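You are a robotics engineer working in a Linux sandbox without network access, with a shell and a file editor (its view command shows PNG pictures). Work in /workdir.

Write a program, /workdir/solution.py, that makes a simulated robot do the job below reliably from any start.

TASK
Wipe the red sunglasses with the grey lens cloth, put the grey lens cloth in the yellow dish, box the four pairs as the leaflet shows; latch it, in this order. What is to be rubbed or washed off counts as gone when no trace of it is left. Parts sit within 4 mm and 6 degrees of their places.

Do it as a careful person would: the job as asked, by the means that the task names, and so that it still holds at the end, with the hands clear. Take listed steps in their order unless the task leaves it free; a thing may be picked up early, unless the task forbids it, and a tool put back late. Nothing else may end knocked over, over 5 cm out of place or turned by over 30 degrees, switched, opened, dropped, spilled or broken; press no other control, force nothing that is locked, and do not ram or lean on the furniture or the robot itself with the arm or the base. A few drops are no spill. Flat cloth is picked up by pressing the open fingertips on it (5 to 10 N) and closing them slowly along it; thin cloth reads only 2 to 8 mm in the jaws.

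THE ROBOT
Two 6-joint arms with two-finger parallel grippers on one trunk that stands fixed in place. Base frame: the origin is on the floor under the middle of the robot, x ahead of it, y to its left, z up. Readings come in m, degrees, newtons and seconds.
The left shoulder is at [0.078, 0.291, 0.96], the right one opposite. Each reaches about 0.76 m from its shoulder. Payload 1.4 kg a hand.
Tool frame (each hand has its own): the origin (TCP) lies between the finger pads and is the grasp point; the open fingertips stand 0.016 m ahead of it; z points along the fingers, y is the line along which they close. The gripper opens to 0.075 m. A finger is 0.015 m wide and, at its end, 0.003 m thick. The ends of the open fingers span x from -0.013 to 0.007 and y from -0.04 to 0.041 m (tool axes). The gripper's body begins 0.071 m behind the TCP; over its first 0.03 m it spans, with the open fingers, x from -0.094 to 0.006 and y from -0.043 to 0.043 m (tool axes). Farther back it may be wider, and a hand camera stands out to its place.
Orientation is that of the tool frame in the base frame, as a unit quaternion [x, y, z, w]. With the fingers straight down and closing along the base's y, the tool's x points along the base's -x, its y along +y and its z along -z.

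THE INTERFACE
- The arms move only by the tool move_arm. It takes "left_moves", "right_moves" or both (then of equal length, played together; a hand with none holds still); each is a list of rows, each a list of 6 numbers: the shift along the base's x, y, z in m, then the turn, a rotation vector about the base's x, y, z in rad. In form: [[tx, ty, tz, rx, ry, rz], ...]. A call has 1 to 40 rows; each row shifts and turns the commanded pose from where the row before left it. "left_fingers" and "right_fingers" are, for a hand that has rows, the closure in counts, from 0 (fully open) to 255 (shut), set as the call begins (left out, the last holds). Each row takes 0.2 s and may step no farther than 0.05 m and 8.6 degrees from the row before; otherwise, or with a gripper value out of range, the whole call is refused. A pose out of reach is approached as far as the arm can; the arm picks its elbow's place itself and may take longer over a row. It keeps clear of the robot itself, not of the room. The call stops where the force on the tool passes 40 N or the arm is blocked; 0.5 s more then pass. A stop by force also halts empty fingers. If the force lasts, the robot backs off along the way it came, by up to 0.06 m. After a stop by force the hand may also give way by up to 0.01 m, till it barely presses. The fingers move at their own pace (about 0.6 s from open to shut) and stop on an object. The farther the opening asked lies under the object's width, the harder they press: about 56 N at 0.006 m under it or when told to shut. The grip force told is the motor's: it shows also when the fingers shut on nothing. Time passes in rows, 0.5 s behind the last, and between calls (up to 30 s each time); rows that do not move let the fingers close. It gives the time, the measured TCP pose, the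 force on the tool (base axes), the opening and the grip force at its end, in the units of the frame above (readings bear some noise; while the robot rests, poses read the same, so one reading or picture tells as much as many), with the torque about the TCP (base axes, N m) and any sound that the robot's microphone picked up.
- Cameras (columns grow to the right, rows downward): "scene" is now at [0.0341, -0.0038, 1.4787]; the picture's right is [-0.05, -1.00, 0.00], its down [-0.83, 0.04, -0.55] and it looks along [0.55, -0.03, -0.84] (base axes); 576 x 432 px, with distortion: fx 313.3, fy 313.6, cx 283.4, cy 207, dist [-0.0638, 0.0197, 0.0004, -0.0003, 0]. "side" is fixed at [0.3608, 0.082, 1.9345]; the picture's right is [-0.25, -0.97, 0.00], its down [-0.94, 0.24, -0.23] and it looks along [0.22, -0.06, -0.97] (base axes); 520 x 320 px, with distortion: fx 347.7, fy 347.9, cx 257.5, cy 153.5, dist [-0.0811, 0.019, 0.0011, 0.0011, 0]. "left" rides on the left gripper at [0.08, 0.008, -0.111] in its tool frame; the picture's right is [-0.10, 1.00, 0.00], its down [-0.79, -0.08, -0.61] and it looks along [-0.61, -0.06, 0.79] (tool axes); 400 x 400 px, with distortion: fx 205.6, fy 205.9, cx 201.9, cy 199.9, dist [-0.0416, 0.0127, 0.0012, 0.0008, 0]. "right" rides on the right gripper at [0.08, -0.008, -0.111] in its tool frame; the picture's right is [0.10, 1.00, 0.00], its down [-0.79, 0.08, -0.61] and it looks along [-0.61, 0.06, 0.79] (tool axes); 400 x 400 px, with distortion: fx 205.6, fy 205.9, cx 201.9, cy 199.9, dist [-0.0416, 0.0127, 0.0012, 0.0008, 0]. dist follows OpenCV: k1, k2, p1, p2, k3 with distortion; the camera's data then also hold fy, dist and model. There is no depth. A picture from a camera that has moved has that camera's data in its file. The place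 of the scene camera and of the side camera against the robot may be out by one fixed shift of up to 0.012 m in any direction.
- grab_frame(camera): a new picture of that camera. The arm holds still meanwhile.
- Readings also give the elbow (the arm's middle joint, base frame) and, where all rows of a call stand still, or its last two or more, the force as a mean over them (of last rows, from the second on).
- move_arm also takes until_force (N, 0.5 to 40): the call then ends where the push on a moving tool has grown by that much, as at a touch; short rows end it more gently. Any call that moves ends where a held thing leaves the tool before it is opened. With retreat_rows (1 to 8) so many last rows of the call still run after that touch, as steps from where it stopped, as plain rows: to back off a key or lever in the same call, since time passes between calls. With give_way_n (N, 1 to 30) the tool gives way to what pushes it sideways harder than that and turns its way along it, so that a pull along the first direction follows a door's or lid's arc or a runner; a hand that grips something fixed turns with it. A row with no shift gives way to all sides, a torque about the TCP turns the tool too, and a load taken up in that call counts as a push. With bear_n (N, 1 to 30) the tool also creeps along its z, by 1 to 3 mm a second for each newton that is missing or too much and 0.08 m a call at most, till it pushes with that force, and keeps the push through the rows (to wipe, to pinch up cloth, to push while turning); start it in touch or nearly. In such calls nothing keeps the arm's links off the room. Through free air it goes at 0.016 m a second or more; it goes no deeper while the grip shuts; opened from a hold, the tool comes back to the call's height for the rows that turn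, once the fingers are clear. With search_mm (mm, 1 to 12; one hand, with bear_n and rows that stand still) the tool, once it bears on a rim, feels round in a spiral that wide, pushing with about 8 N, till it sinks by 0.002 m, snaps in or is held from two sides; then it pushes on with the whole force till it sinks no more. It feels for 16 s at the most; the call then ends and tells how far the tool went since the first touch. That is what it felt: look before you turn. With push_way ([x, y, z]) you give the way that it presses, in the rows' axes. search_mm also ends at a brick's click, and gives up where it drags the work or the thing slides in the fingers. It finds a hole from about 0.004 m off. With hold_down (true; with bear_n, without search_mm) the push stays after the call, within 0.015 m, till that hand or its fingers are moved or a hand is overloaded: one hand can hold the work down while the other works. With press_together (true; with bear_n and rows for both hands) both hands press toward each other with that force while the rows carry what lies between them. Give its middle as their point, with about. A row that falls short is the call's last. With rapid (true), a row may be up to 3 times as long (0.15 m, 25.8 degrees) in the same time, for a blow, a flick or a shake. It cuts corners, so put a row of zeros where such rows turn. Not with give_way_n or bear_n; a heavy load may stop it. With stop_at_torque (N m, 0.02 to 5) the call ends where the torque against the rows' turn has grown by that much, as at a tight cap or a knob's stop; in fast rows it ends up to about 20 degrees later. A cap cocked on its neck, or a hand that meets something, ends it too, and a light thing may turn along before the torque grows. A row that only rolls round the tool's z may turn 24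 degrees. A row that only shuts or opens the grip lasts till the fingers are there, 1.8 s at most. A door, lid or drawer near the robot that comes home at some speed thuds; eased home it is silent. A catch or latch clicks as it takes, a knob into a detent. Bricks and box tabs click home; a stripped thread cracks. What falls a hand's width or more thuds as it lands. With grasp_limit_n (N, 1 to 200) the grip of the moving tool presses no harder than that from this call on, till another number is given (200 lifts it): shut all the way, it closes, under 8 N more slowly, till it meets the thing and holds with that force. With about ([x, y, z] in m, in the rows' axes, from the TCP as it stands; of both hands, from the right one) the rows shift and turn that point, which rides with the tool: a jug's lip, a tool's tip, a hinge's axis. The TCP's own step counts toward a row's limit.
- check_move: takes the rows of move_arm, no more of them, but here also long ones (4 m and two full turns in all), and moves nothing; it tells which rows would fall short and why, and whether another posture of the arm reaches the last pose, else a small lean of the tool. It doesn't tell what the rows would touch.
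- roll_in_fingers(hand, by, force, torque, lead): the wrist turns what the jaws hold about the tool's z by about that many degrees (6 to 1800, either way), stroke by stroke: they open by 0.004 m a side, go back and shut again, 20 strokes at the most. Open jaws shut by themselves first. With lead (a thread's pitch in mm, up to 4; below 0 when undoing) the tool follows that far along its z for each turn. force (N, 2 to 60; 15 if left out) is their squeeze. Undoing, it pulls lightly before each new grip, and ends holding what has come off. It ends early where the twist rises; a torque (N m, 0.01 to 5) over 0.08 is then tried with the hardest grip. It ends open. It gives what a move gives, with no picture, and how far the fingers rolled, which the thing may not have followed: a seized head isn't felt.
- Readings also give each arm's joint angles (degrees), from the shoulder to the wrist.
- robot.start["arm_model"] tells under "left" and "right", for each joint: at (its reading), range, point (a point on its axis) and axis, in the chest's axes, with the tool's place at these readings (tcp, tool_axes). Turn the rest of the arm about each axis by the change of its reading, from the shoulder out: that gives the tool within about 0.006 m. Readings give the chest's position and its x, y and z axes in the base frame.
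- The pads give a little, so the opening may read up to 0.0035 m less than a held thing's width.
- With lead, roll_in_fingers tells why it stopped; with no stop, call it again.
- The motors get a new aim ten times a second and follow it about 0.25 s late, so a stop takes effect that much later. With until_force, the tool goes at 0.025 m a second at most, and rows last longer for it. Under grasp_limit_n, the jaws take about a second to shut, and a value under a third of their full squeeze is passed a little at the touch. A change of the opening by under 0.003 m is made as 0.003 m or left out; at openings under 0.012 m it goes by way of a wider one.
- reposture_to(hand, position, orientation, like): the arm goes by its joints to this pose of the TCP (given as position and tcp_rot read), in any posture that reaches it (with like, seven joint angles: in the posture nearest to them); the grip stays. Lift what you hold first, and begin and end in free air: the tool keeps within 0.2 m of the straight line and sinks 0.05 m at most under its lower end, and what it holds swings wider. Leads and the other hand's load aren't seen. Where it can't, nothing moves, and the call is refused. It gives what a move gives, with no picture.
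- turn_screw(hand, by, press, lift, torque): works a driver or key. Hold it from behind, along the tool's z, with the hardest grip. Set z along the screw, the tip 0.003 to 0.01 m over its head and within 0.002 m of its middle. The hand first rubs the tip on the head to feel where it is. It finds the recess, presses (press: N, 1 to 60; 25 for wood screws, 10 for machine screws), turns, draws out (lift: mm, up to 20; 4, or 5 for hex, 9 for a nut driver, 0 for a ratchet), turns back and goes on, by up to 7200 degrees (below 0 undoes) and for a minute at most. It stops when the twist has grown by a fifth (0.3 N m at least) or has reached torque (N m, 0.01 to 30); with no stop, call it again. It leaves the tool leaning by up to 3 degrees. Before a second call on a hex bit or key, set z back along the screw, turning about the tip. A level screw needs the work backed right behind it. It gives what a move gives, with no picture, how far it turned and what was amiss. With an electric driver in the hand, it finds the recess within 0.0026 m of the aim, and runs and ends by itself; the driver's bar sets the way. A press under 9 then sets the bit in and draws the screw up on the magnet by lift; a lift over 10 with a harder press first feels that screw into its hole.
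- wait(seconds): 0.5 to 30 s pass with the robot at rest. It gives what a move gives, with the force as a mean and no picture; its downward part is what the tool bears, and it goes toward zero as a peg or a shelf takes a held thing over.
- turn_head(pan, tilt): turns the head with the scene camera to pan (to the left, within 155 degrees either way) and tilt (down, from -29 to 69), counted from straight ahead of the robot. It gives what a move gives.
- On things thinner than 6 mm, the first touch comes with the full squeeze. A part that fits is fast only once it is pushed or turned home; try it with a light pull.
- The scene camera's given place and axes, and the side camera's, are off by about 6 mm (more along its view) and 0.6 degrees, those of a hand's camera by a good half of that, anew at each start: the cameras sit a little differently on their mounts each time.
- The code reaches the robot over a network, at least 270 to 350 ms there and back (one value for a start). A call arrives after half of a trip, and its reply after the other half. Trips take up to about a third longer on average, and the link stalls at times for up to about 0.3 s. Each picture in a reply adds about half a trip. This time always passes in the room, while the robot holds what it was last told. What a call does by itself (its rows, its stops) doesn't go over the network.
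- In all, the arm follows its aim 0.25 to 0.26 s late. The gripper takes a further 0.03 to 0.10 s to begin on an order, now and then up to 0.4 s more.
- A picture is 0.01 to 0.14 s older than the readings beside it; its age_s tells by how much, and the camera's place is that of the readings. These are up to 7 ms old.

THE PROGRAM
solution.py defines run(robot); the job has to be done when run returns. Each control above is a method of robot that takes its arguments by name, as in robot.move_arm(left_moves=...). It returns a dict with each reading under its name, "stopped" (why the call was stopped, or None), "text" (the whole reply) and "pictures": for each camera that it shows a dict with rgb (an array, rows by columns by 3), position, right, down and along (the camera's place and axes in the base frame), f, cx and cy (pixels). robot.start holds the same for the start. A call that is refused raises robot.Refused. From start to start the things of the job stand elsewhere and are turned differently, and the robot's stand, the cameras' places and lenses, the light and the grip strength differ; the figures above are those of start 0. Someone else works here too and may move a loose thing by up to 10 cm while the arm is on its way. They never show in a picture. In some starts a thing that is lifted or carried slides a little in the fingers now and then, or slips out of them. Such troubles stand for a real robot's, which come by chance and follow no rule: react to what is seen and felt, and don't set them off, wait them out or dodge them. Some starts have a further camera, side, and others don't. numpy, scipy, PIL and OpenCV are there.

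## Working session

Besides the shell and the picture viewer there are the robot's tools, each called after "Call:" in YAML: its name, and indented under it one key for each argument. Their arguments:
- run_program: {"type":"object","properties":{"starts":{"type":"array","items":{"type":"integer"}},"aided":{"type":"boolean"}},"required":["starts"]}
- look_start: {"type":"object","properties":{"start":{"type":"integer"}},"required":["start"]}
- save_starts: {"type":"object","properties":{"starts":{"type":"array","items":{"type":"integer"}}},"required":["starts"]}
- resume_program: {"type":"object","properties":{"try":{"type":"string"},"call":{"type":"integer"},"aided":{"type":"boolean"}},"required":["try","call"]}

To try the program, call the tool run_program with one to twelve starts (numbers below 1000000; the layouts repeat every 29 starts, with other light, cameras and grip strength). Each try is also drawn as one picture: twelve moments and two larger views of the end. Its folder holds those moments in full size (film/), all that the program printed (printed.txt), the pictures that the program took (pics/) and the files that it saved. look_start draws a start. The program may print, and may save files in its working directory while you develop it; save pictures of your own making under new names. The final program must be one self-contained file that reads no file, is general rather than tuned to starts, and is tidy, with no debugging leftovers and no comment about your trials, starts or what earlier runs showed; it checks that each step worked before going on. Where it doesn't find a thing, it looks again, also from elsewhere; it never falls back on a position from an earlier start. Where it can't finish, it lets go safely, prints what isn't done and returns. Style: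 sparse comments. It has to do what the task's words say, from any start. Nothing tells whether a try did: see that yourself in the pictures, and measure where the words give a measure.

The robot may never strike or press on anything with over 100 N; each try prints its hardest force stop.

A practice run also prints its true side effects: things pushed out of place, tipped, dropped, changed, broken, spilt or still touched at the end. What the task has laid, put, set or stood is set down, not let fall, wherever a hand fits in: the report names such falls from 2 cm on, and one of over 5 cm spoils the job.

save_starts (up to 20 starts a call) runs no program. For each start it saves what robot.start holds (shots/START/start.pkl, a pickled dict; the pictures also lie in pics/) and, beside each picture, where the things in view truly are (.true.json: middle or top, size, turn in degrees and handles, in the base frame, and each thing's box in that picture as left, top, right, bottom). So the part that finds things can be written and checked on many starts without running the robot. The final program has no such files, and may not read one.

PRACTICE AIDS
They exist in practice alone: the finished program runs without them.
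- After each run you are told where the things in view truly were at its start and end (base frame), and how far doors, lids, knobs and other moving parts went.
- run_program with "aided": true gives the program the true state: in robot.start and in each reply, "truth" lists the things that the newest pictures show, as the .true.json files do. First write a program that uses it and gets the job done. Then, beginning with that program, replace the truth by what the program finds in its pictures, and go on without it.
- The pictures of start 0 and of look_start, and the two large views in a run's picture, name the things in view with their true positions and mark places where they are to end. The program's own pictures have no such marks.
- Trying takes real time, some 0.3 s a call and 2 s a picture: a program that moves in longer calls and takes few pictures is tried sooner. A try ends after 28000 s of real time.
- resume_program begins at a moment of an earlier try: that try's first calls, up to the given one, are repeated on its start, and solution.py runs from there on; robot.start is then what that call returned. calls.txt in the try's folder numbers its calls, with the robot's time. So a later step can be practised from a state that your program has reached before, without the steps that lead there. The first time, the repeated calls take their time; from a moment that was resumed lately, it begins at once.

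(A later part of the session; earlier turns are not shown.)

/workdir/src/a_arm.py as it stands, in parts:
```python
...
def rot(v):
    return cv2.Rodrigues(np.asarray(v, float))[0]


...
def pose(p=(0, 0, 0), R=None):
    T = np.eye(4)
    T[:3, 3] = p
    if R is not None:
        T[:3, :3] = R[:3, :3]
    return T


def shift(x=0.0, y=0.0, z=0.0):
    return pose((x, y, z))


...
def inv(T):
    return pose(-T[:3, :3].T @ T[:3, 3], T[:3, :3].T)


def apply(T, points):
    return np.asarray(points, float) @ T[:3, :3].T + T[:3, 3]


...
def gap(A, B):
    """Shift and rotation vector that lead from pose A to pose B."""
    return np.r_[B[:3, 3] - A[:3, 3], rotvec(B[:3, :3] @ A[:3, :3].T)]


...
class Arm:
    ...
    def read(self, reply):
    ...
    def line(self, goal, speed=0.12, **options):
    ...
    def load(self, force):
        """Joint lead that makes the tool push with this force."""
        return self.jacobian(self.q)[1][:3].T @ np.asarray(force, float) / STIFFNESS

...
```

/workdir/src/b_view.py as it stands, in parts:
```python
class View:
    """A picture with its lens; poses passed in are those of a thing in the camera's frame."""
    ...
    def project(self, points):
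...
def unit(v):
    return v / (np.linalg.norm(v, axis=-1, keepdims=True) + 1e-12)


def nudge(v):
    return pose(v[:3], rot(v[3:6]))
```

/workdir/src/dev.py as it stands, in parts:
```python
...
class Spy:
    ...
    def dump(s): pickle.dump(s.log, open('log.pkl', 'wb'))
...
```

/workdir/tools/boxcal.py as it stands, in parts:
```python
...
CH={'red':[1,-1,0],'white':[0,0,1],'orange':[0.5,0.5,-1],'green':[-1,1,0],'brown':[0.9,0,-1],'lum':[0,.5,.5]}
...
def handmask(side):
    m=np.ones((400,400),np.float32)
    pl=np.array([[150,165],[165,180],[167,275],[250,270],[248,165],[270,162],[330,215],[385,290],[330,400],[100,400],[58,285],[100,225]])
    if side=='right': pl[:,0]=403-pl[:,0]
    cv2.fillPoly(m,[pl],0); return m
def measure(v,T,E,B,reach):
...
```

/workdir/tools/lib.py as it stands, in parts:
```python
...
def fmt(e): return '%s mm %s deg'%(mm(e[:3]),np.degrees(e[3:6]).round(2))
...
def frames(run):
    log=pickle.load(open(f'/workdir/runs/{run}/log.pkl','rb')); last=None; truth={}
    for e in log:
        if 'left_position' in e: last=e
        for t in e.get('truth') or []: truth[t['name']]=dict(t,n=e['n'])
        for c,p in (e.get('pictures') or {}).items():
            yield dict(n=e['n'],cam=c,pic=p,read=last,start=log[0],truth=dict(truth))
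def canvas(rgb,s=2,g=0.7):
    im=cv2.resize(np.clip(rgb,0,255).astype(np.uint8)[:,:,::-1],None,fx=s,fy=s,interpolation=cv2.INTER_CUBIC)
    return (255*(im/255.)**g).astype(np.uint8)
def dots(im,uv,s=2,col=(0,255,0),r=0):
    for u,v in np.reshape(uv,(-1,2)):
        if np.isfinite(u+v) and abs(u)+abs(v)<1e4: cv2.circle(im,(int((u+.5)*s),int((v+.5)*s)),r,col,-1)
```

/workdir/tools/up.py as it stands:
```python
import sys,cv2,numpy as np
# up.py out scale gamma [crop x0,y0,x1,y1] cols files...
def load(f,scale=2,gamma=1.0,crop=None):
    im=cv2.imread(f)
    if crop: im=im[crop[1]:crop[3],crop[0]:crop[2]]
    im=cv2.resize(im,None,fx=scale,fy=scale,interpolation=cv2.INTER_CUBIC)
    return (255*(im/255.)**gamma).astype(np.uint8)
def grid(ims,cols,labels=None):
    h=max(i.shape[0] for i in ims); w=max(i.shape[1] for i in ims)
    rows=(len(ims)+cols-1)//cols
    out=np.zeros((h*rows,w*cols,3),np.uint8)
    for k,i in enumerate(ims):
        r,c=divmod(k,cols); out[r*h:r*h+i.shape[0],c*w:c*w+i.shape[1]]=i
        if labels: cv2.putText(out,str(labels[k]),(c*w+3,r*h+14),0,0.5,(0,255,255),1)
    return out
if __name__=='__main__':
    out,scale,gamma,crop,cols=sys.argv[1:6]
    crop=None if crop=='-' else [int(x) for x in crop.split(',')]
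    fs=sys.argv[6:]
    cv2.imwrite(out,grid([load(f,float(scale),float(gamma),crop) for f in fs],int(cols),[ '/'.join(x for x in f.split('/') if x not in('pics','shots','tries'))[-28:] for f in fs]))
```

View /workdir/v/a.png

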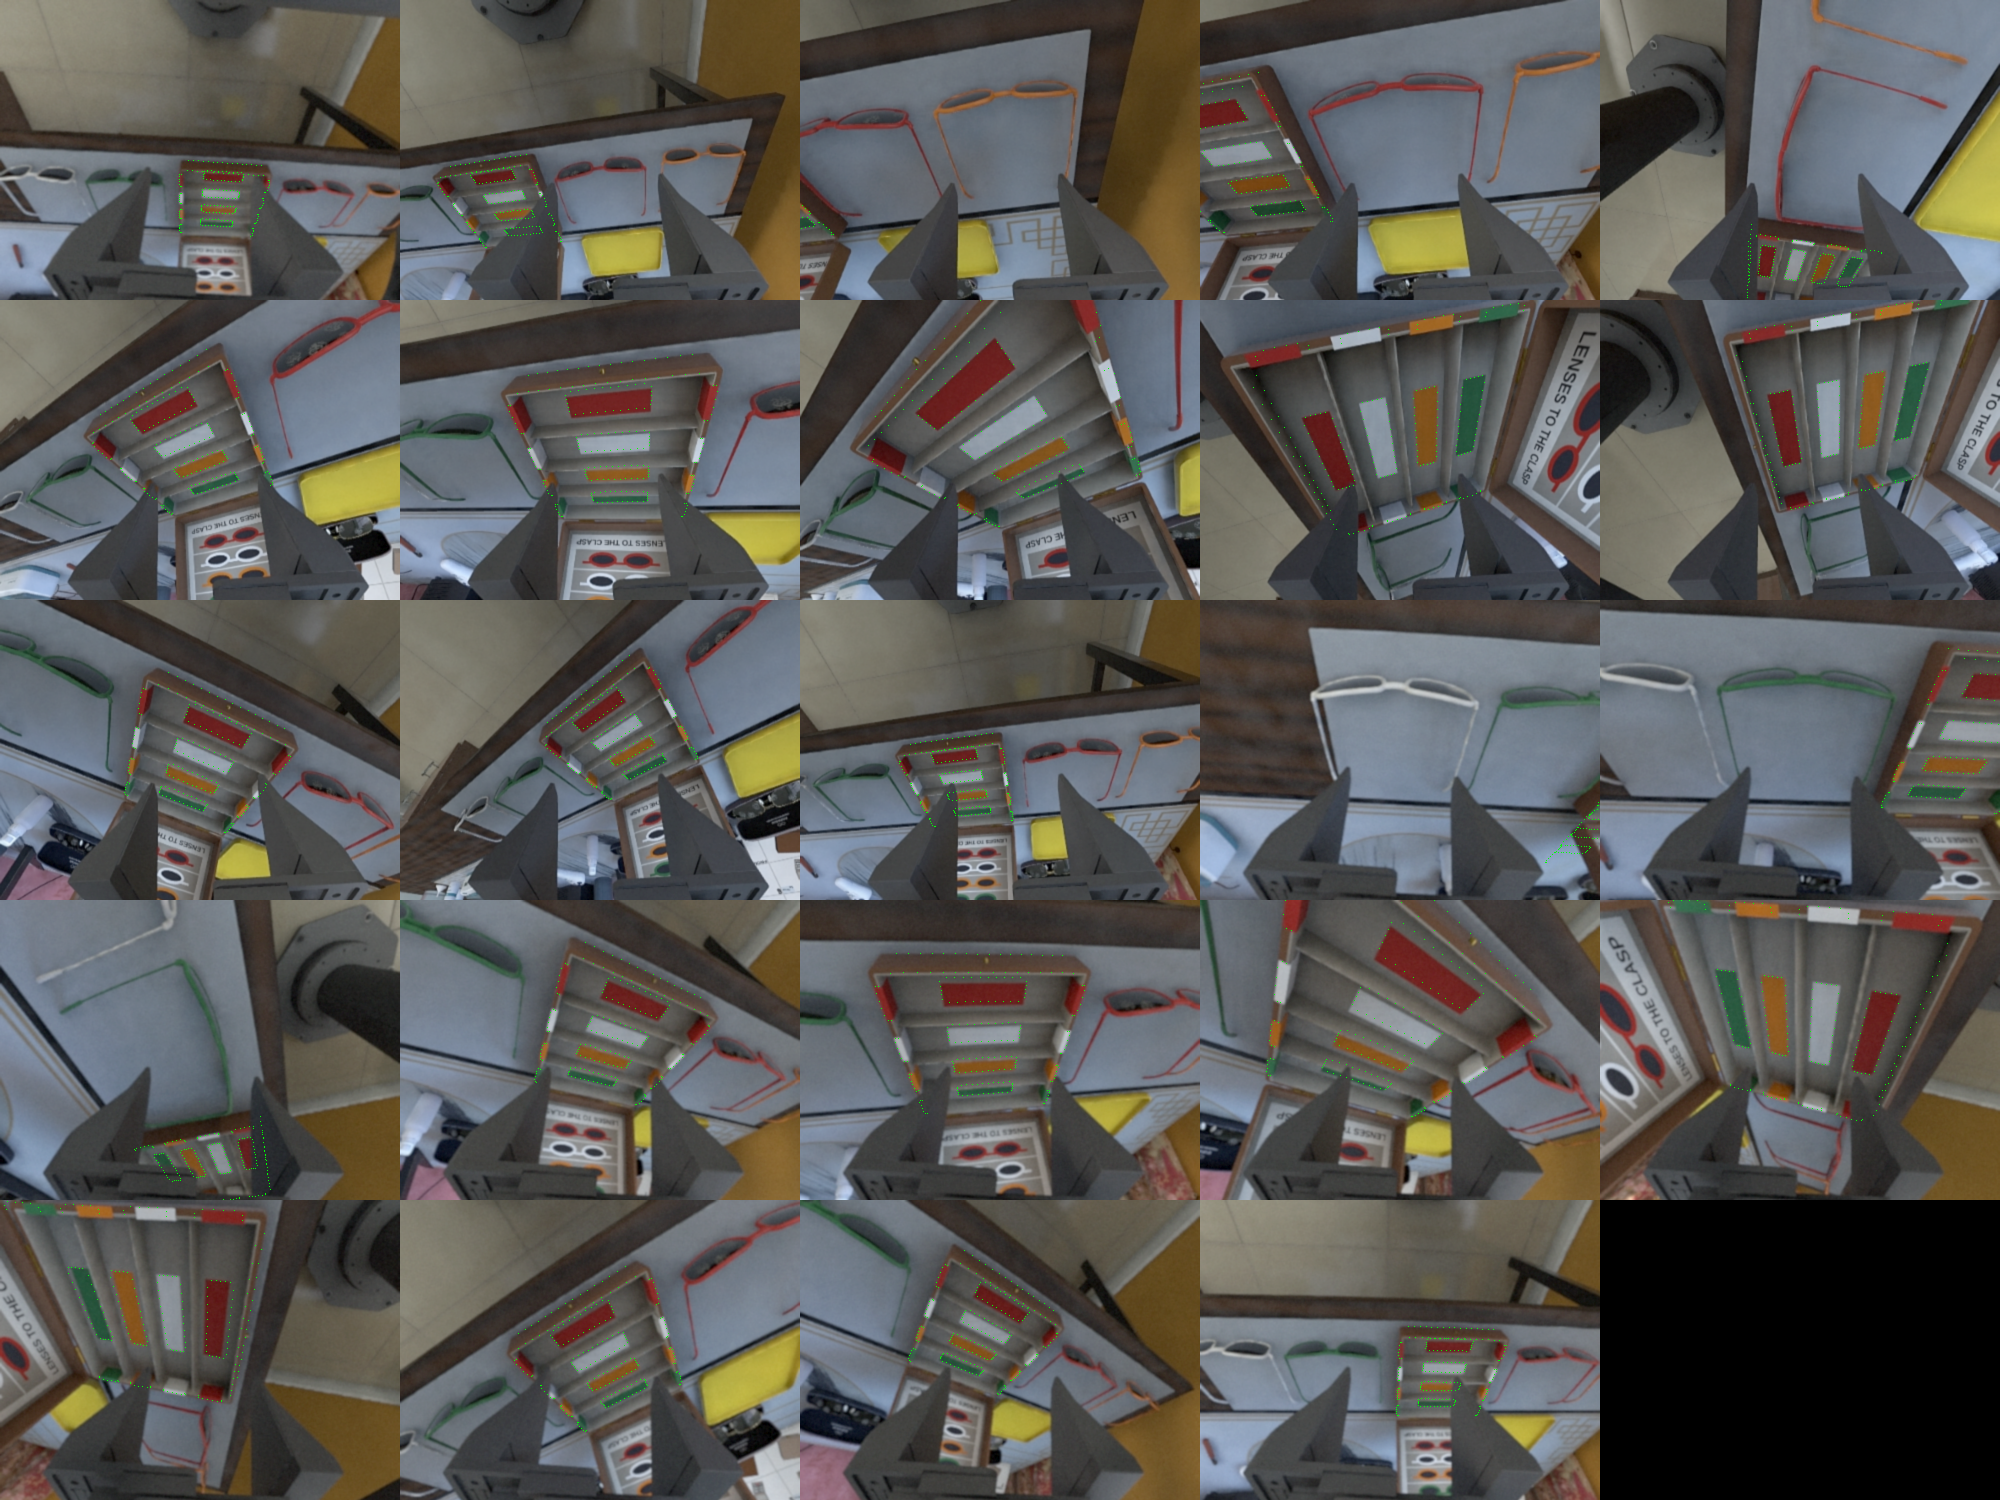

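```bash
nproc; free -g; python3 -c "import numba" ; python3 -c "import torch"; python3 -c "import mujoco"; python3 -c "import matplotlib"; python3 -c "import cv2,scipy,numpy;print(cv2.__version__,scipy.__version__,numpy.__version__)"
```

```text
2
               total        used        free      shared  buff/cache   available
Mem:               3           0           3           0           0           3
Swap:              0           0           0
4.12.0 1.16.1 2.3.5Traceback (most recent call last):
  File "<string>", line 1, in <module>
    import numba
ModuleNotFoundError: No module named 'numba'
Traceback (most recent call last):
  File "<string>", line 1, in <module>
    import torch
ModuleNotFoundError: No module named 'torch'
Traceback (most recent call last):
  File "<string>", line 1, in <module>
    import matplotlib
ModuleNotFoundError: No module named 'matplotlib'
```

```bash
cd /workdir && cat > tools/boxcal2.py <<'E'
from lib import *
import boxcal
from boxcal import CH,seen,handmask,measure
NAMES='pitch lx ly floor tab wall liner X Yt Ht Y x0 tabz tabin'.split()
G0=np.array([0.0462,0.011,0.04,0.006,0.014,0.004,0.0057,0.0965,0.088,0.031,0.088,0,0.012,0.0825])
def model(g):
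    pitch,lx,ly,floor,tab,wall,liner,X,Yt,Ht,Y,x0,tabz,tabin=g
    H=Ht-.0003; div=.026
    E=[]
    def seg(a,b,inw,c,n):
        s=((np.arange(n)+.8)/(n+.6))[:,None]; a=np.array(a);b=np.array(b)
        E.append(np.c_[a*(1-s)+b*s,np.tile(np.r_[unit(b-a),inw,CH[c]],(n,1))])
    for i,c in enumerate(['red','white','orange','green']):
        x=(i-1.5)*pitch
        for s in (-1,1):
            seg([x+s*lx,-ly,floor],[x+s*lx,ly,floor],[-s,0,0],c,10)
            seg([x-lx,s*ly,floor],[x+lx,s*ly,floor],[0,-s,0],c,5)
            seg([x-tab,s*Yt,Ht],[x+tab,s*Yt,Ht],[0,-s,0],c,4)
            for t in (-1,1):
                seg([x+t*tab,s*Yt,Ht],[x+t*tab,s*(Yt-.0057),Ht],[-t,0,0],c,2)
                seg([x+t*tab,s*tabin,.03],[x+t*tab,s*tabin,.014],[-t,0,0],c,3)
            seg([x-tab,s*tabin,tabz],[x+tab,s*tabin,tabz],[0,0,1],c,3)
            if i: seg([x-tab-.002,s*Y,H],[x-pitch+tab+.002,s*Y,H],[0,-s,0],'brown',2)
    for s in (-1,1):
        seg([s*(X-wall),-Y+.008,H],[s*(X-wall),Y-.008,H],[s,0,0],'brown',16)
        seg([-X+.008,s*Y,0],[X-.008,s*Y,0],[0,0,1],'brown',12)
    seg([-X,-Y+.008,0],[-X,Y-.008,0],[0,0,1],'brown',16)
    seg([-X,-Y+.008,H],[-X,Y-.008,H],[1,0,0],'brown',16)
    seg([-.104-x0,-.44,0],[-.104-x0,.44,0],[1,0,0],'white',40)
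    seg([.104-x0,-.44,0],[.104-x0,-.1,0],[-1,0,0],'white',15)
    seg([.104-x0,.44,0],[.104-x0,.1,0],[-1,0,0],'white',15)
    for s in(-1,1): seg([-.1,s*.45,0],[.1,s*.45,0],[0,-s,0],'white',8)
    E=np.concatenate(E); liner=.004
    B=[[-X,-Y,0,-X+liner,Y,H],[X-liner,-Y,0,X,Y,H],[-X,-Y,0,X,-Y+liner,H],[-X,Y-liner,0,X,Y,H],[.1,-Y,0,.13,Y,.2]]+[[k*pitch-.001,-Y,0,k*pitch+.001,Y,div] for k in(-1,0,1)]
    return E,np.array(B)
def meas(v,T,E,B,reach):
    eye=inv(T)[:3,3]; E=adj(E,eye)
    ok,m,n=measure(v,T,E,B,reach)
    top=(E[:,2]>.03)&(E[:,9]==.9)&((E[:,0]<-.095)|(abs(E[:,1])>.087))
    ok&=~(top&(((eye-E[:,:3])*E[:,6:9]).sum(1)<0))
    return ok,m,n
def adj(E,eye):
    E=E.copy()
    if eye[0]<-.104: E[E[:,0]<-.101,2]=-.005
    return E
def proj(d,T,E):
    ok,m,n=d['m']; return ((d['v'].project(apply(T,adj(E,inv(d['T'])[:3,3])[ok,:3]))-m[ok])*n[ok]).sum(1)
def lin(d,E):
    r=proj(d,d['T'],E); return r,np.array([(proj(d,d['T']@nudge(e*1e-5),E)-r)/1e-5 for e in np.eye(6)]).T
def track(d,E,B,reaches):
    for reach in reaches:
        d['m']=meas(d['v'],d['T'],E,B,reach)
        for k in range(4):
            r,J=lin(d,E); w=1/(1+(r/(reach/4))**2)
            d['T']=d['T']@nudge(-np.linalg.solve((J.T*w)@J+np.diag([1e4]*3+[300]*3),(J.T*w)@r))
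    d['cnt']=(abs(r)<1).sum(); d['res']=np.median(abs(r)) if len(r) else 9; d['H']=(J.T*w)@J
if __name__=='__main__':
    old={(o['run'],o['n'],o['cam']):o for o in pickle.load(open('/tmp/boxcal.pkl','rb'))}
    D=[]
    for run,bx in (('012_start13',0.487),('012_start11',0.437)):
        for f in frames(run):
            if f['cam'] not in('left','right') or f['n'] in(7,52): continue
            v=View(f['pic']); v.free=handmask(f['cam']); W=shift(bx,0,0.753)
            o=old[run,{80:76,15:11,60:56}.get(f['n'],f['n']),f['cam']]
            e=gap(o['C0'],o['C']); C=pose(v.pose[:3,3]+e[:3],rot(e[3:])@v.pose[:3,:3])
            D.append(dict(f,v=v,W=W,T=inv(C)@W,run=run))
    g=G0.copy(); E,B=model(g)
    for d in D: track(d,E,B,(8,6,4,3,2))
    for it in range(6):
        Es=[model(g+e*1e-5)[0] for e in np.eye(len(g))]; A=np.eye(len(g))*1e5; b=A@(g-G0)
        for d in D:
            if d['cnt']<60: continue
            r,J=lin(d,E); K=np.array([(proj(d,d['T'],e)-r)/1e-5 for e in Es]).T; w=np.sqrt(1/(1+(r/.5)**2))
            r,J,K=r*w,J*w[:,None],K*w[:,None]; K-=J@np.linalg.lstsq(J,K,rcond=None)[0]
            A+=K.T@K; b+=K.T@r
        g=g-1.5*np.linalg.solve(A,b); E,B=model(g)
        for d in D: track(d,E,B,(3,2))
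    print(*['%s=%.2f'%x for x in zip(NAMES,g*1000)])
    out=[]
    for d in D:
        C=d['W']@inv(d['T'])
        print(d['run'][-2:],d['n'],d['cam'],d['cnt'],'%.2f'%d['res'],fmt(gap(d['v'].pose,C)))
        out.append(dict(run=d['run'],n=d['n'],cam=d['cam'],cnt=d['cnt'],C=C,C0=d['v'].pose,read={k:x for k,x in d['read'].items() if k!='pictures'},T=d['T'],H=d['H'],W=d['W']))
    pickle.dump(out,open('/tmp/boxcal2.pkl','wb'))
E
time python3 tools/boxcal2.py
```

```text
pitch=46.68 lx=11.33 ly=40.42 floor=6.37 tab=14.23 wall=4.09 liner=5.70 X=98.03 Yt=88.97 Ht=30.46 Y=89.45 x0=1.37 tabz=9.22 tabin=83.25
13 0 right 203 0.32 [-7.8  9.9 -1.1] mm [ 0.35 -2.06 -2.93] deg
13 0 left 164 0.31 [  6.7  12.  -13.2] mm [-0.94  0.49 -2.62] deg
13 11 left 121 0.37 [-3.7  3.7  2. ] mm [ 1.22  0.28 -2.82] deg
13 15 left 68 0.20 [2.1 8.8 3.8] mm [ 0.87  0.44 -2.9 ] deg
13 19 left 188 0.16 [-3.6  1.  -1.7] mm [ 1.96 -0.66 -1.41] deg
13 23 left 175 0.17 [-3.8  0.5 -4. ] mm [ 1.83 -0.9  -1.54] deg
13 27 left 159 0.24 [-9.4  2.  -3.2] mm [ 2.58 -1.61 -1.29] deg
13 31 left 146 0.17 [-5.5  3.1  2.7] mm [ 2.63 -1.22 -1.29] deg
13 35 left 179 0.18 [-0.2  3.5  0.9] mm [ 1.9  -0.75 -1.53] deg
13 39 left 209 0.16 [-6.2 -3.2 -4.5] mm [ 1.84 -0.92 -1.84] deg
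13 43 left 244 0.16 [-3.4  0.2 -0. ] mm [ 2.07 -0.8  -1.31] deg
13 47 left 209 0.24 [-4.9  1.  -0.8] mm [ 1.58 -0.57 -2.08] deg
13 56 right 112 0.29 [-3.   0.7 10.9] mm [-0.27 -0.68 -2.12] deg
13 60 right 85 0.37 [-5.2 -9.2  5.9] mm [ 0.97 -0.4  -1.51] deg
13 64 right 201 0.24 [-8.9  7.6  2.3] mm [ 0.49 -1.34 -3.3 ] deg
13 68 right 199 0.24 [-5.8  7.3  2.3] mm [ 0.49 -1.24 -3.33] deg
13 72 right 175 0.26 [-11.3   6.1  -0. ] mm [ 0.81 -1.14 -3.26] deg
13 76 right 149 0.35 [-23.5  -1.6   0.9] mm [ 0.95 -2.15 -3.17] deg
13 80 right 147 0.33 [-21.    2.3   7. ] mm [-0.45 -1.77 -3.23] deg
13 84 right 221 0.23 [-3.1  8.1  4.2] mm [ 0.45 -1.16 -2.94] deg
13 88 right 242 0.23 [-10.3   8.7   3. ] mm [ 0.77 -1.18 -3.39] deg
13 92 right 226 0.25 [-6.5  8.1  1.3] mm [ 0.21 -1.71 -2.85] deg
11 0 right 211 0.29 [-11.9  16.1   2.6] mm [ 1.87 -1.64 -1.78] deg
11 0 left 236 0.27 [0.5 5.2 3.2] mm [-1.59  3.06  2.84] deg
11 11 left 115 0.21 [2.9 7.3 5.1] mm [-1.61  3.37  2.49] deg
11 15 left 47 0.20 [-5.5 -6.7 -3.6] mm [-0.27  1.88  2.34] deg
11 19 left 191 0.20 [1.9 9.7 3. ] mm [0.84 4.04 2.43] deg
11 23 left 184 0.19 [2.1 8.6 2.1] mm [0.96 4.02 2.05] deg
11 27 left 149 0.32 [-5.2 11.3  0.7] mm [1.52 3.15 2.16] deg
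11 31 left 139 0.21 [-0.7 16.8 -4.9] mm [2.02 3.68 1.99] deg
11 35 left 180 0.22 [ 3.7 15.  -4. ] mm [1.85 3.69 2.  ] deg
11 39 left 214 0.13 [4.5 6.5 1.1] mm [1.27 3.83 2.19] deg
11 43 left 230 0.18 [1.8 9.5 4.4] mm [1.63 4.02 2.36] deg
11 47 left 204 0.23 [1.7 7.9 4.7] mm [0.9  3.96 2.17] deg
11 56 right 126 0.35 [-8.   4.4  6.4] mm [ 0.83 -2.01 -0.65] deg
11 60 right 100 0.30 [-16.2  -4.2  -0.1] mm [ 1.84 -2.57 -0.78] deg
11 64 right 218 0.18 [-12.8  10.7   0.9] mm [ 1.99 -2.04 -1.98] deg
11 68 right 213 0.18 [-10.3  10.6   2.1] mm [ 1.99 -1.96 -1.85] deg
11 72 right 182 0.21 [-14.4   8.8  -0.7] mm [ 1.9  -1.89 -1.69] deg
11 76 right 135 0.27 [-26.4   0.9  -2.7] mm [ 2.31 -2.51 -1.95] deg
11 80 right 161 0.27 [-20.2  -4.9 -10.2] mm [ 4.52 -1.87 -1.91] deg
11 84 right 206 0.16 [-7.3 11.6  5.3] mm [ 1.99 -1.76 -1.47] deg
11 88 right 235 0.16 [-15.1  11.4   1.7] mm [ 2.15 -1.75 -1.85] deg
11 92 right 219 0.26 [-11.   11.2   1.8] mm [ 2.   -2.18 -1.5 ] deg
real	0m8.144s
user	0m7.961s
sys	0m0.245s
```

```bash
cd /workdir && cat >> tools/boxcal2.py <<'E'
    pickle.dump([(d['run'],d['n'],d['cam'],d['T']) for d in D],open('/tmp/Ts.pkl','wb'))
    ims=[]
    for d in D:
        if (d['run'][-2:],d['n']) in(('13',11),('13',27),('13',76),('11',56),('11',80),('13',68)):
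            im=canvas(d['v'].rgb,2); ok,m,n=d['m']; r=proj(d,d['T'],E)
            for a,b in zip(m[ok],m[ok]+10*r[:,None]*n[ok]):
                cv2.line(im,tuple((a*2+1).astype(int)),tuple((b*2+1).astype(int)),(0,255,0),1)
            dots(im,m[ok],2,(0,0,255),1); ims.append(im[:500])
    cv2.imwrite('v/a.png',grid(ims,2))
E
python3 tools/boxcal2.py >/dev/null
```

```text
(no output)
```

View /workdir/v/a.png

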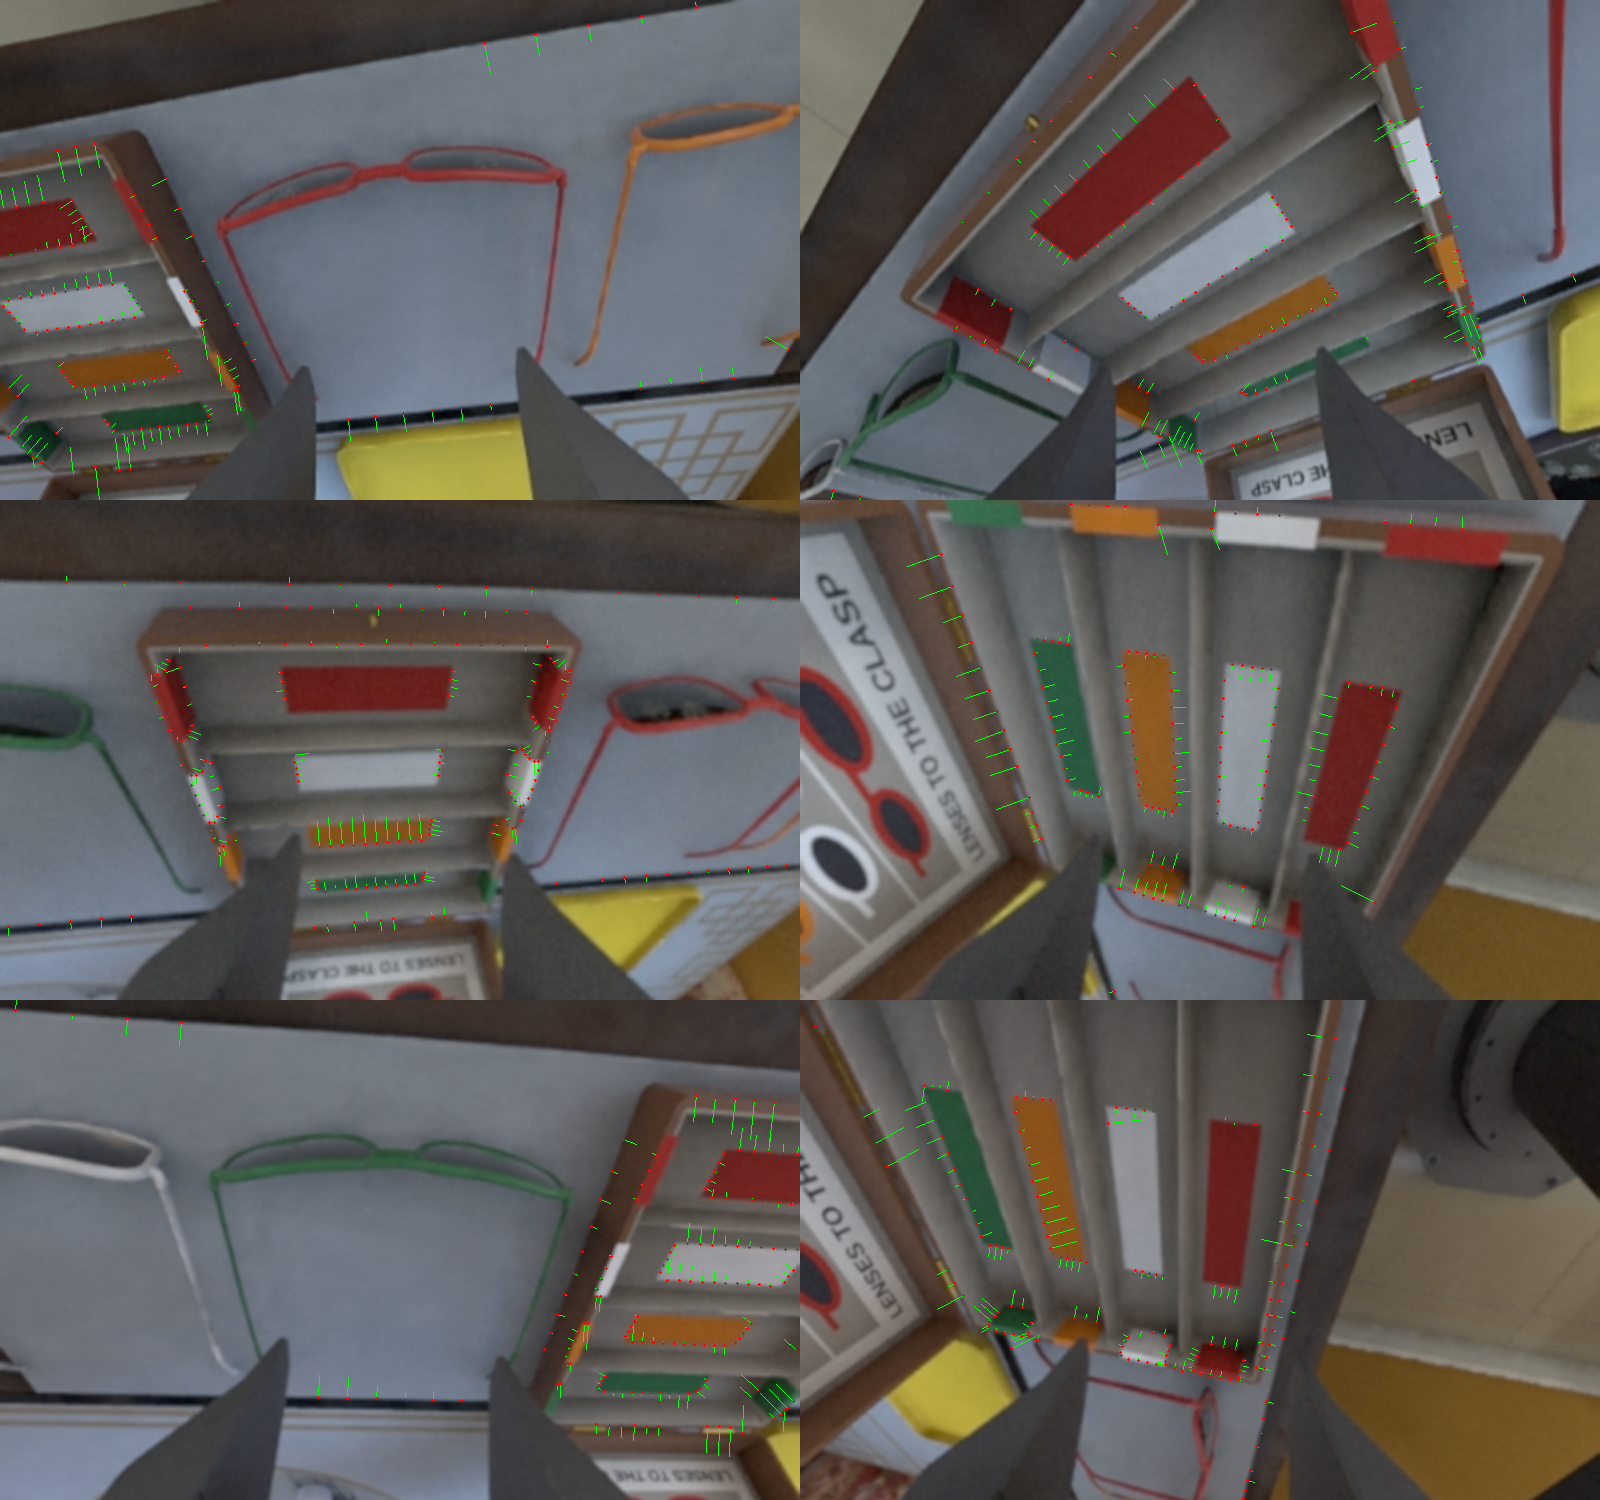

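```bash
cd /workdir && python3 - <<'E'
s=open('tools/boxcal2.py').read()
s=s.replace("NAMES='pitch lx ly floor tab wall liner X Yt Ht Y x0 tabz tabin'.split()","NAMES='pitch lx ly floor tab wall liner X Yt Ht Y x0 tabz tabin c0 c1 c2 c3 l0 l1 l2 l3 t0 t1 t2 t3'.split()")
s=s.replace("0.012,0.0825])","0.010,0.0825,-.069,-.022,.024,.069]+[.011]*4+[.014]*4)")
s=s.replace("tabz,tabin=g\n","tabz,tabin=g[:14]\n").replace("x=(i-1.5)*pitch\n","x=g[14+i];lx=g[18+i];tab=g[22+i]\n")
s=s.replace("""    ok,m,n=measure(v,T,E,B,reach)
""","""    ok,m,n=measure(v,T,E,B,reach)
    b=(E[:,2]<.001)&(E[:,11]==1)
    if reach>3: ok[b],m[b],n[b]=measure(v,T,E[b],B,reach*3)
""")
s=s.replace("w=1/(1+(r/(reach/4))**2)","w=1/(1+(r/(reach/4 if reach<4 else reach))**2)").replace("(8,6,4,3,2)","(8,6,5,4,4,3,2)").replace("track(d,E,B,(3,2))","track(d,E,B,(4,3,2))")
open('tools/boxcal2.py','w').write(s)
E
time python3 tools/boxcal2.py
```

```text
pitch=46.20 lx=11.00 ly=40.40 floor=4.70 tab=14.00 wall=3.99 liner=5.70 X=97.90 Yt=88.82 Ht=29.92 Y=89.25 x0=1.17 tabz=8.50 tabin=82.94 c0=-70.00 c1=-23.42 c2=22.89 c3=69.23 l0=12.00 l1=15.87 l2=15.98 l3=16.09 t0=14.11 t1=14.38 t2=14.20 t3=14.05
13 0 right 200 0.30 [-10.   10.4  -4.4] mm [ 0.33 -2.59 -2.97] deg
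13 0 left 185 0.17 [-6.3  1.9 -3.8] mm [ 1.26 -0.93 -1.85] deg
13 11 left 161 0.15 [-5.2  0.1 -1.7] mm [ 1.44 -0.57 -1.93] deg
13 15 left 58 0.15 [0.3 5.4 3.3] mm [ 1.32  0.12 -1.88] deg
13 19 left 228 0.12 [-4.4  1.3 -3.8] mm [ 1.88 -0.99 -1.42] deg
13 23 left 218 0.15 [-4.5  0.3 -5.8] mm [ 1.89 -1.25 -1.51] deg
13 27 left 118 0.35 [-9.8  2.3 -4.6] mm [ 2.53 -2.01 -1.38] deg
13 31 left 189 0.17 [ 0.   4.  -0.5] mm [ 2.19 -1.06 -1.33] deg
13 35 left 210 0.14 [-0.5  3.3 -0.4] mm [ 1.94 -0.85 -1.54] deg
13 39 left 234 0.14 [-6.8 -3.4 -6.5] mm [ 1.89 -1.2  -1.8 ] deg
13 43 left 273 0.13 [-4.1  1.  -2.7] mm [ 1.92 -1.12 -1.35] deg
13 47 left 219 0.19 [-6.3  0.6 -3.9] mm [ 1.59 -1.   -2.07] deg
13 56 right 147 0.20 [-6.6  6.2 -1.2] mm [ 0.15 -2.41 -3.25] deg
13 60 right 70 0.23 [-13.8   0.6   1. ] mm [ 0.18 -2.34 -3.06] deg
13 64 right 227 0.20 [-10.    7.4   0.2] mm [ 0.55 -1.78 -3.28] deg
13 68 right 224 0.19 [-6.9  7.5  0.4] mm [ 0.46 -1.69 -3.34] deg
13 72 right 209 0.21 [-11.3   5.9  -1.4] mm [ 0.9  -1.25 -3.23] deg
13 76 right 182 0.22 [-14.8  -2.6  -1.8] mm [ 1.38 -1.21 -2.85] deg
13 80 right 221 0.22 [-15.   -2.2   0.3] mm [ 1.13 -1.66 -3.2 ] deg
13 84 right 235 0.21 [-4.6  8.5  1.7] mm [ 0.38 -1.67 -2.96] deg
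13 88 right 250 0.20 [-11.7   8.3   0.3] mm [ 0.88 -1.62 -3.38] deg
13 92 right 229 0.18 [-8.   9.2 -1.2] mm [ 0.11 -2.11 -2.9 ] deg
11 0 right 213 0.26 [-14.3  15.4  -2. ] mm [ 2.01 -2.3  -1.74] deg
11 0 left 243 0.21 [-1.   4.4  2.3] mm [-1.46  2.77  2.88] deg
11 11 left 152 0.16 [1.5 5.2 3.5] mm [-1.3   2.95  2.56] deg
11 15 left 37 0.39 [25.7 50.6  5.8] mm [-5.13  8.66 -0.78] deg
11 19 left 227 0.14 [ 0.9 10.   1.2] mm [0.78 3.69 2.42] deg
11 23 left 220 0.14 [1.4 8.6 0.4] mm [0.93 3.7  2.06] deg
11 27 left 216 0.19 [ 1.5 12.3 -1.1] mm [1.13 3.71 2.04] deg
11 31 left 185 0.18 [ 4.7 17.1 -8.2] mm [1.65 3.82 1.97] deg
11 35 left 214 0.15 [ 3.4 15.  -5.4] mm [1.8  3.61 2.  ] deg
11 39 left 247 0.13 [ 4.1  6.5 -0.7] mm [1.26 3.61 2.2 ] deg
11 43 left 259 0.14 [ 0.8 10.1  1.7] mm [1.5  3.64 2.31] deg
11 47 left 206 0.20 [-0.1  6.9  1.9] mm [0.99 3.5  2.22] deg
11 56 right 157 0.14 [-10.    8.7  -2.9] mm [ 1.11 -3.29 -1.59] deg
11 60 right 85 0.19 [-18.7   1.   -2.4] mm [ 1.45 -3.2  -1.86] deg
11 64 right 250 0.14 [-13.5  10.4  -1.2] mm [ 2.06 -2.37 -1.95] deg
11 68 right 242 0.13 [-10.9  10.7   0.3] mm [ 1.98 -2.27 -1.85] deg
11 72 right 218 0.16 [-14.4   8.5  -2.2] mm [ 2.01 -2.03 -1.65] deg
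11 76 right 159 0.20 [-18.5  -0.3  -4.5] mm [ 2.64 -1.75 -1.54] deg
11 80 right 189 0.13 [-19.8   0.2  -3.4] mm [ 2.39 -1.84 -1.82] deg
11 84 right 237 0.15 [-8.3 11.8  3.1] mm [ 1.95 -2.14 -1.47] deg
11 88 right 250 0.15 [-16.1  11.   -0.8] mm [ 2.25 -2.1  -1.83] deg
11 92 right 225 0.24 [-13.   12.4  -0.9] mm [ 1.85 -2.69 -1.54] deg
real	0m11.536s
user	0m11.545s
sys	0m0.172s
```

```bash
cd /workdir && python3 - <<'E'
s=open('tools/boxcal2.py').read()
s=s.replace("c0 c1 c2 c3 l0 l1 l2 l3 t0 t1 t2 t3","x1 by Xb Xi zb")
s=s.replace("0.0462,0.011,0.04,0.006","0.046,0.016,0.04,0.005").replace("0.010,0.0825,-.069,-.022,.024,.069]+[.011]*4+[.014]*4)","0.009,0.0825,0,.45,.0925,.0925,0])")
s=s.replace("x=g[14+i];lx=g[18+i];tab=g[22+i]\n","x=(i-1.5)*pitch\n").replace("tabz,tabin=g[:14]\n","tabz,tabin,x1,by,Xb,Xi,zb=g\n")
s=s.replace("[.104-x0,","[.104-x1,").replace("s*.45,0","s*by,0")
s=s.replace("seg([s*(X-wall),-Y+.008,H],[s*(X-wall),Y-.008,H]","w=Xb if s>0 else -Xi; seg([w,-Y+.008,H],[w,Y-.008,H]")
s=s.replace("seg([-X+.008,s*Y,0],[X-.008,s*Y,0]","seg([-X+.008,s*Y,zb],[X-.008,s*Y,zb]").replace("seg([-X,-Y+.008,0],[-X,Y-.008,0]","seg([-X,-Y+.008,zb],[-X,Y-.008,zb]")
s=s.replace("A=np.eye(len(g))*1e5;","A=np.eye(len(g))*1e5;A[15,15]=1e10;").replace("range(6):\n        Es","range(10):\n        Es")
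open('tools/boxcal2.py','w').write(s)
E
time python3 tools/boxcal2.py | head -12
```

```text
pitch=46.31 lx=16.19 ly=40.33 floor=4.13 tab=14.15 wall=4.00 liner=5.70 X=97.24 Yt=88.59 Ht=29.37 Y=89.01 x0=0.59 tabz=8.05 tabin=82.68 x1=1.94 by=450.00 Xb=94.03 Xi=93.26 zb=-0.57
13 0 right 209 0.27 [-7.8 10.5 -3.1] mm [ 0.32 -2.31 -2.97] deg
13 0 left 196 0.12 [-4.9  1.2 -3.7] mm [ 1.35 -0.8  -1.83] deg
13 11 left 166 0.14 [-4.6 -0.3 -3. ] mm [ 1.4  -0.58 -1.9 ] deg
13 15 left 65 0.08 [-1.5  1.8  1.1] mm [ 1.55 -0.32 -1.5 ] deg
13 19 left 237 0.11 [-3.5  1.5 -5.1] mm [ 1.79 -0.98 -1.46] deg
13 23 left 228 0.13 [-3.7  0.2 -6.8] mm [ 1.89 -1.26 -1.51] deg
13 27 left 231 0.15 [-2.8  2.8 -5.5] mm [ 2.19 -1.18 -1.33] deg
13 31 left 192 0.14 [ 0.3  3.7 -1.6] mm [ 2.18 -1.12 -1.32] deg
13 35 left 218 0.10 [ 0.   3.2 -1.5] mm [ 1.9  -0.89 -1.53] deg
13 39 left 244 0.12 [-5.9 -3.9 -7.7] mm [ 2.   -1.21 -1.77] deg
13 43 left 281 0.13 [-2.9  1.4 -4.1] mm [ 1.8  -1.08 -1.39] deg
real	0m18.713s
user	0m18.715s
sys	0m0.188s
```

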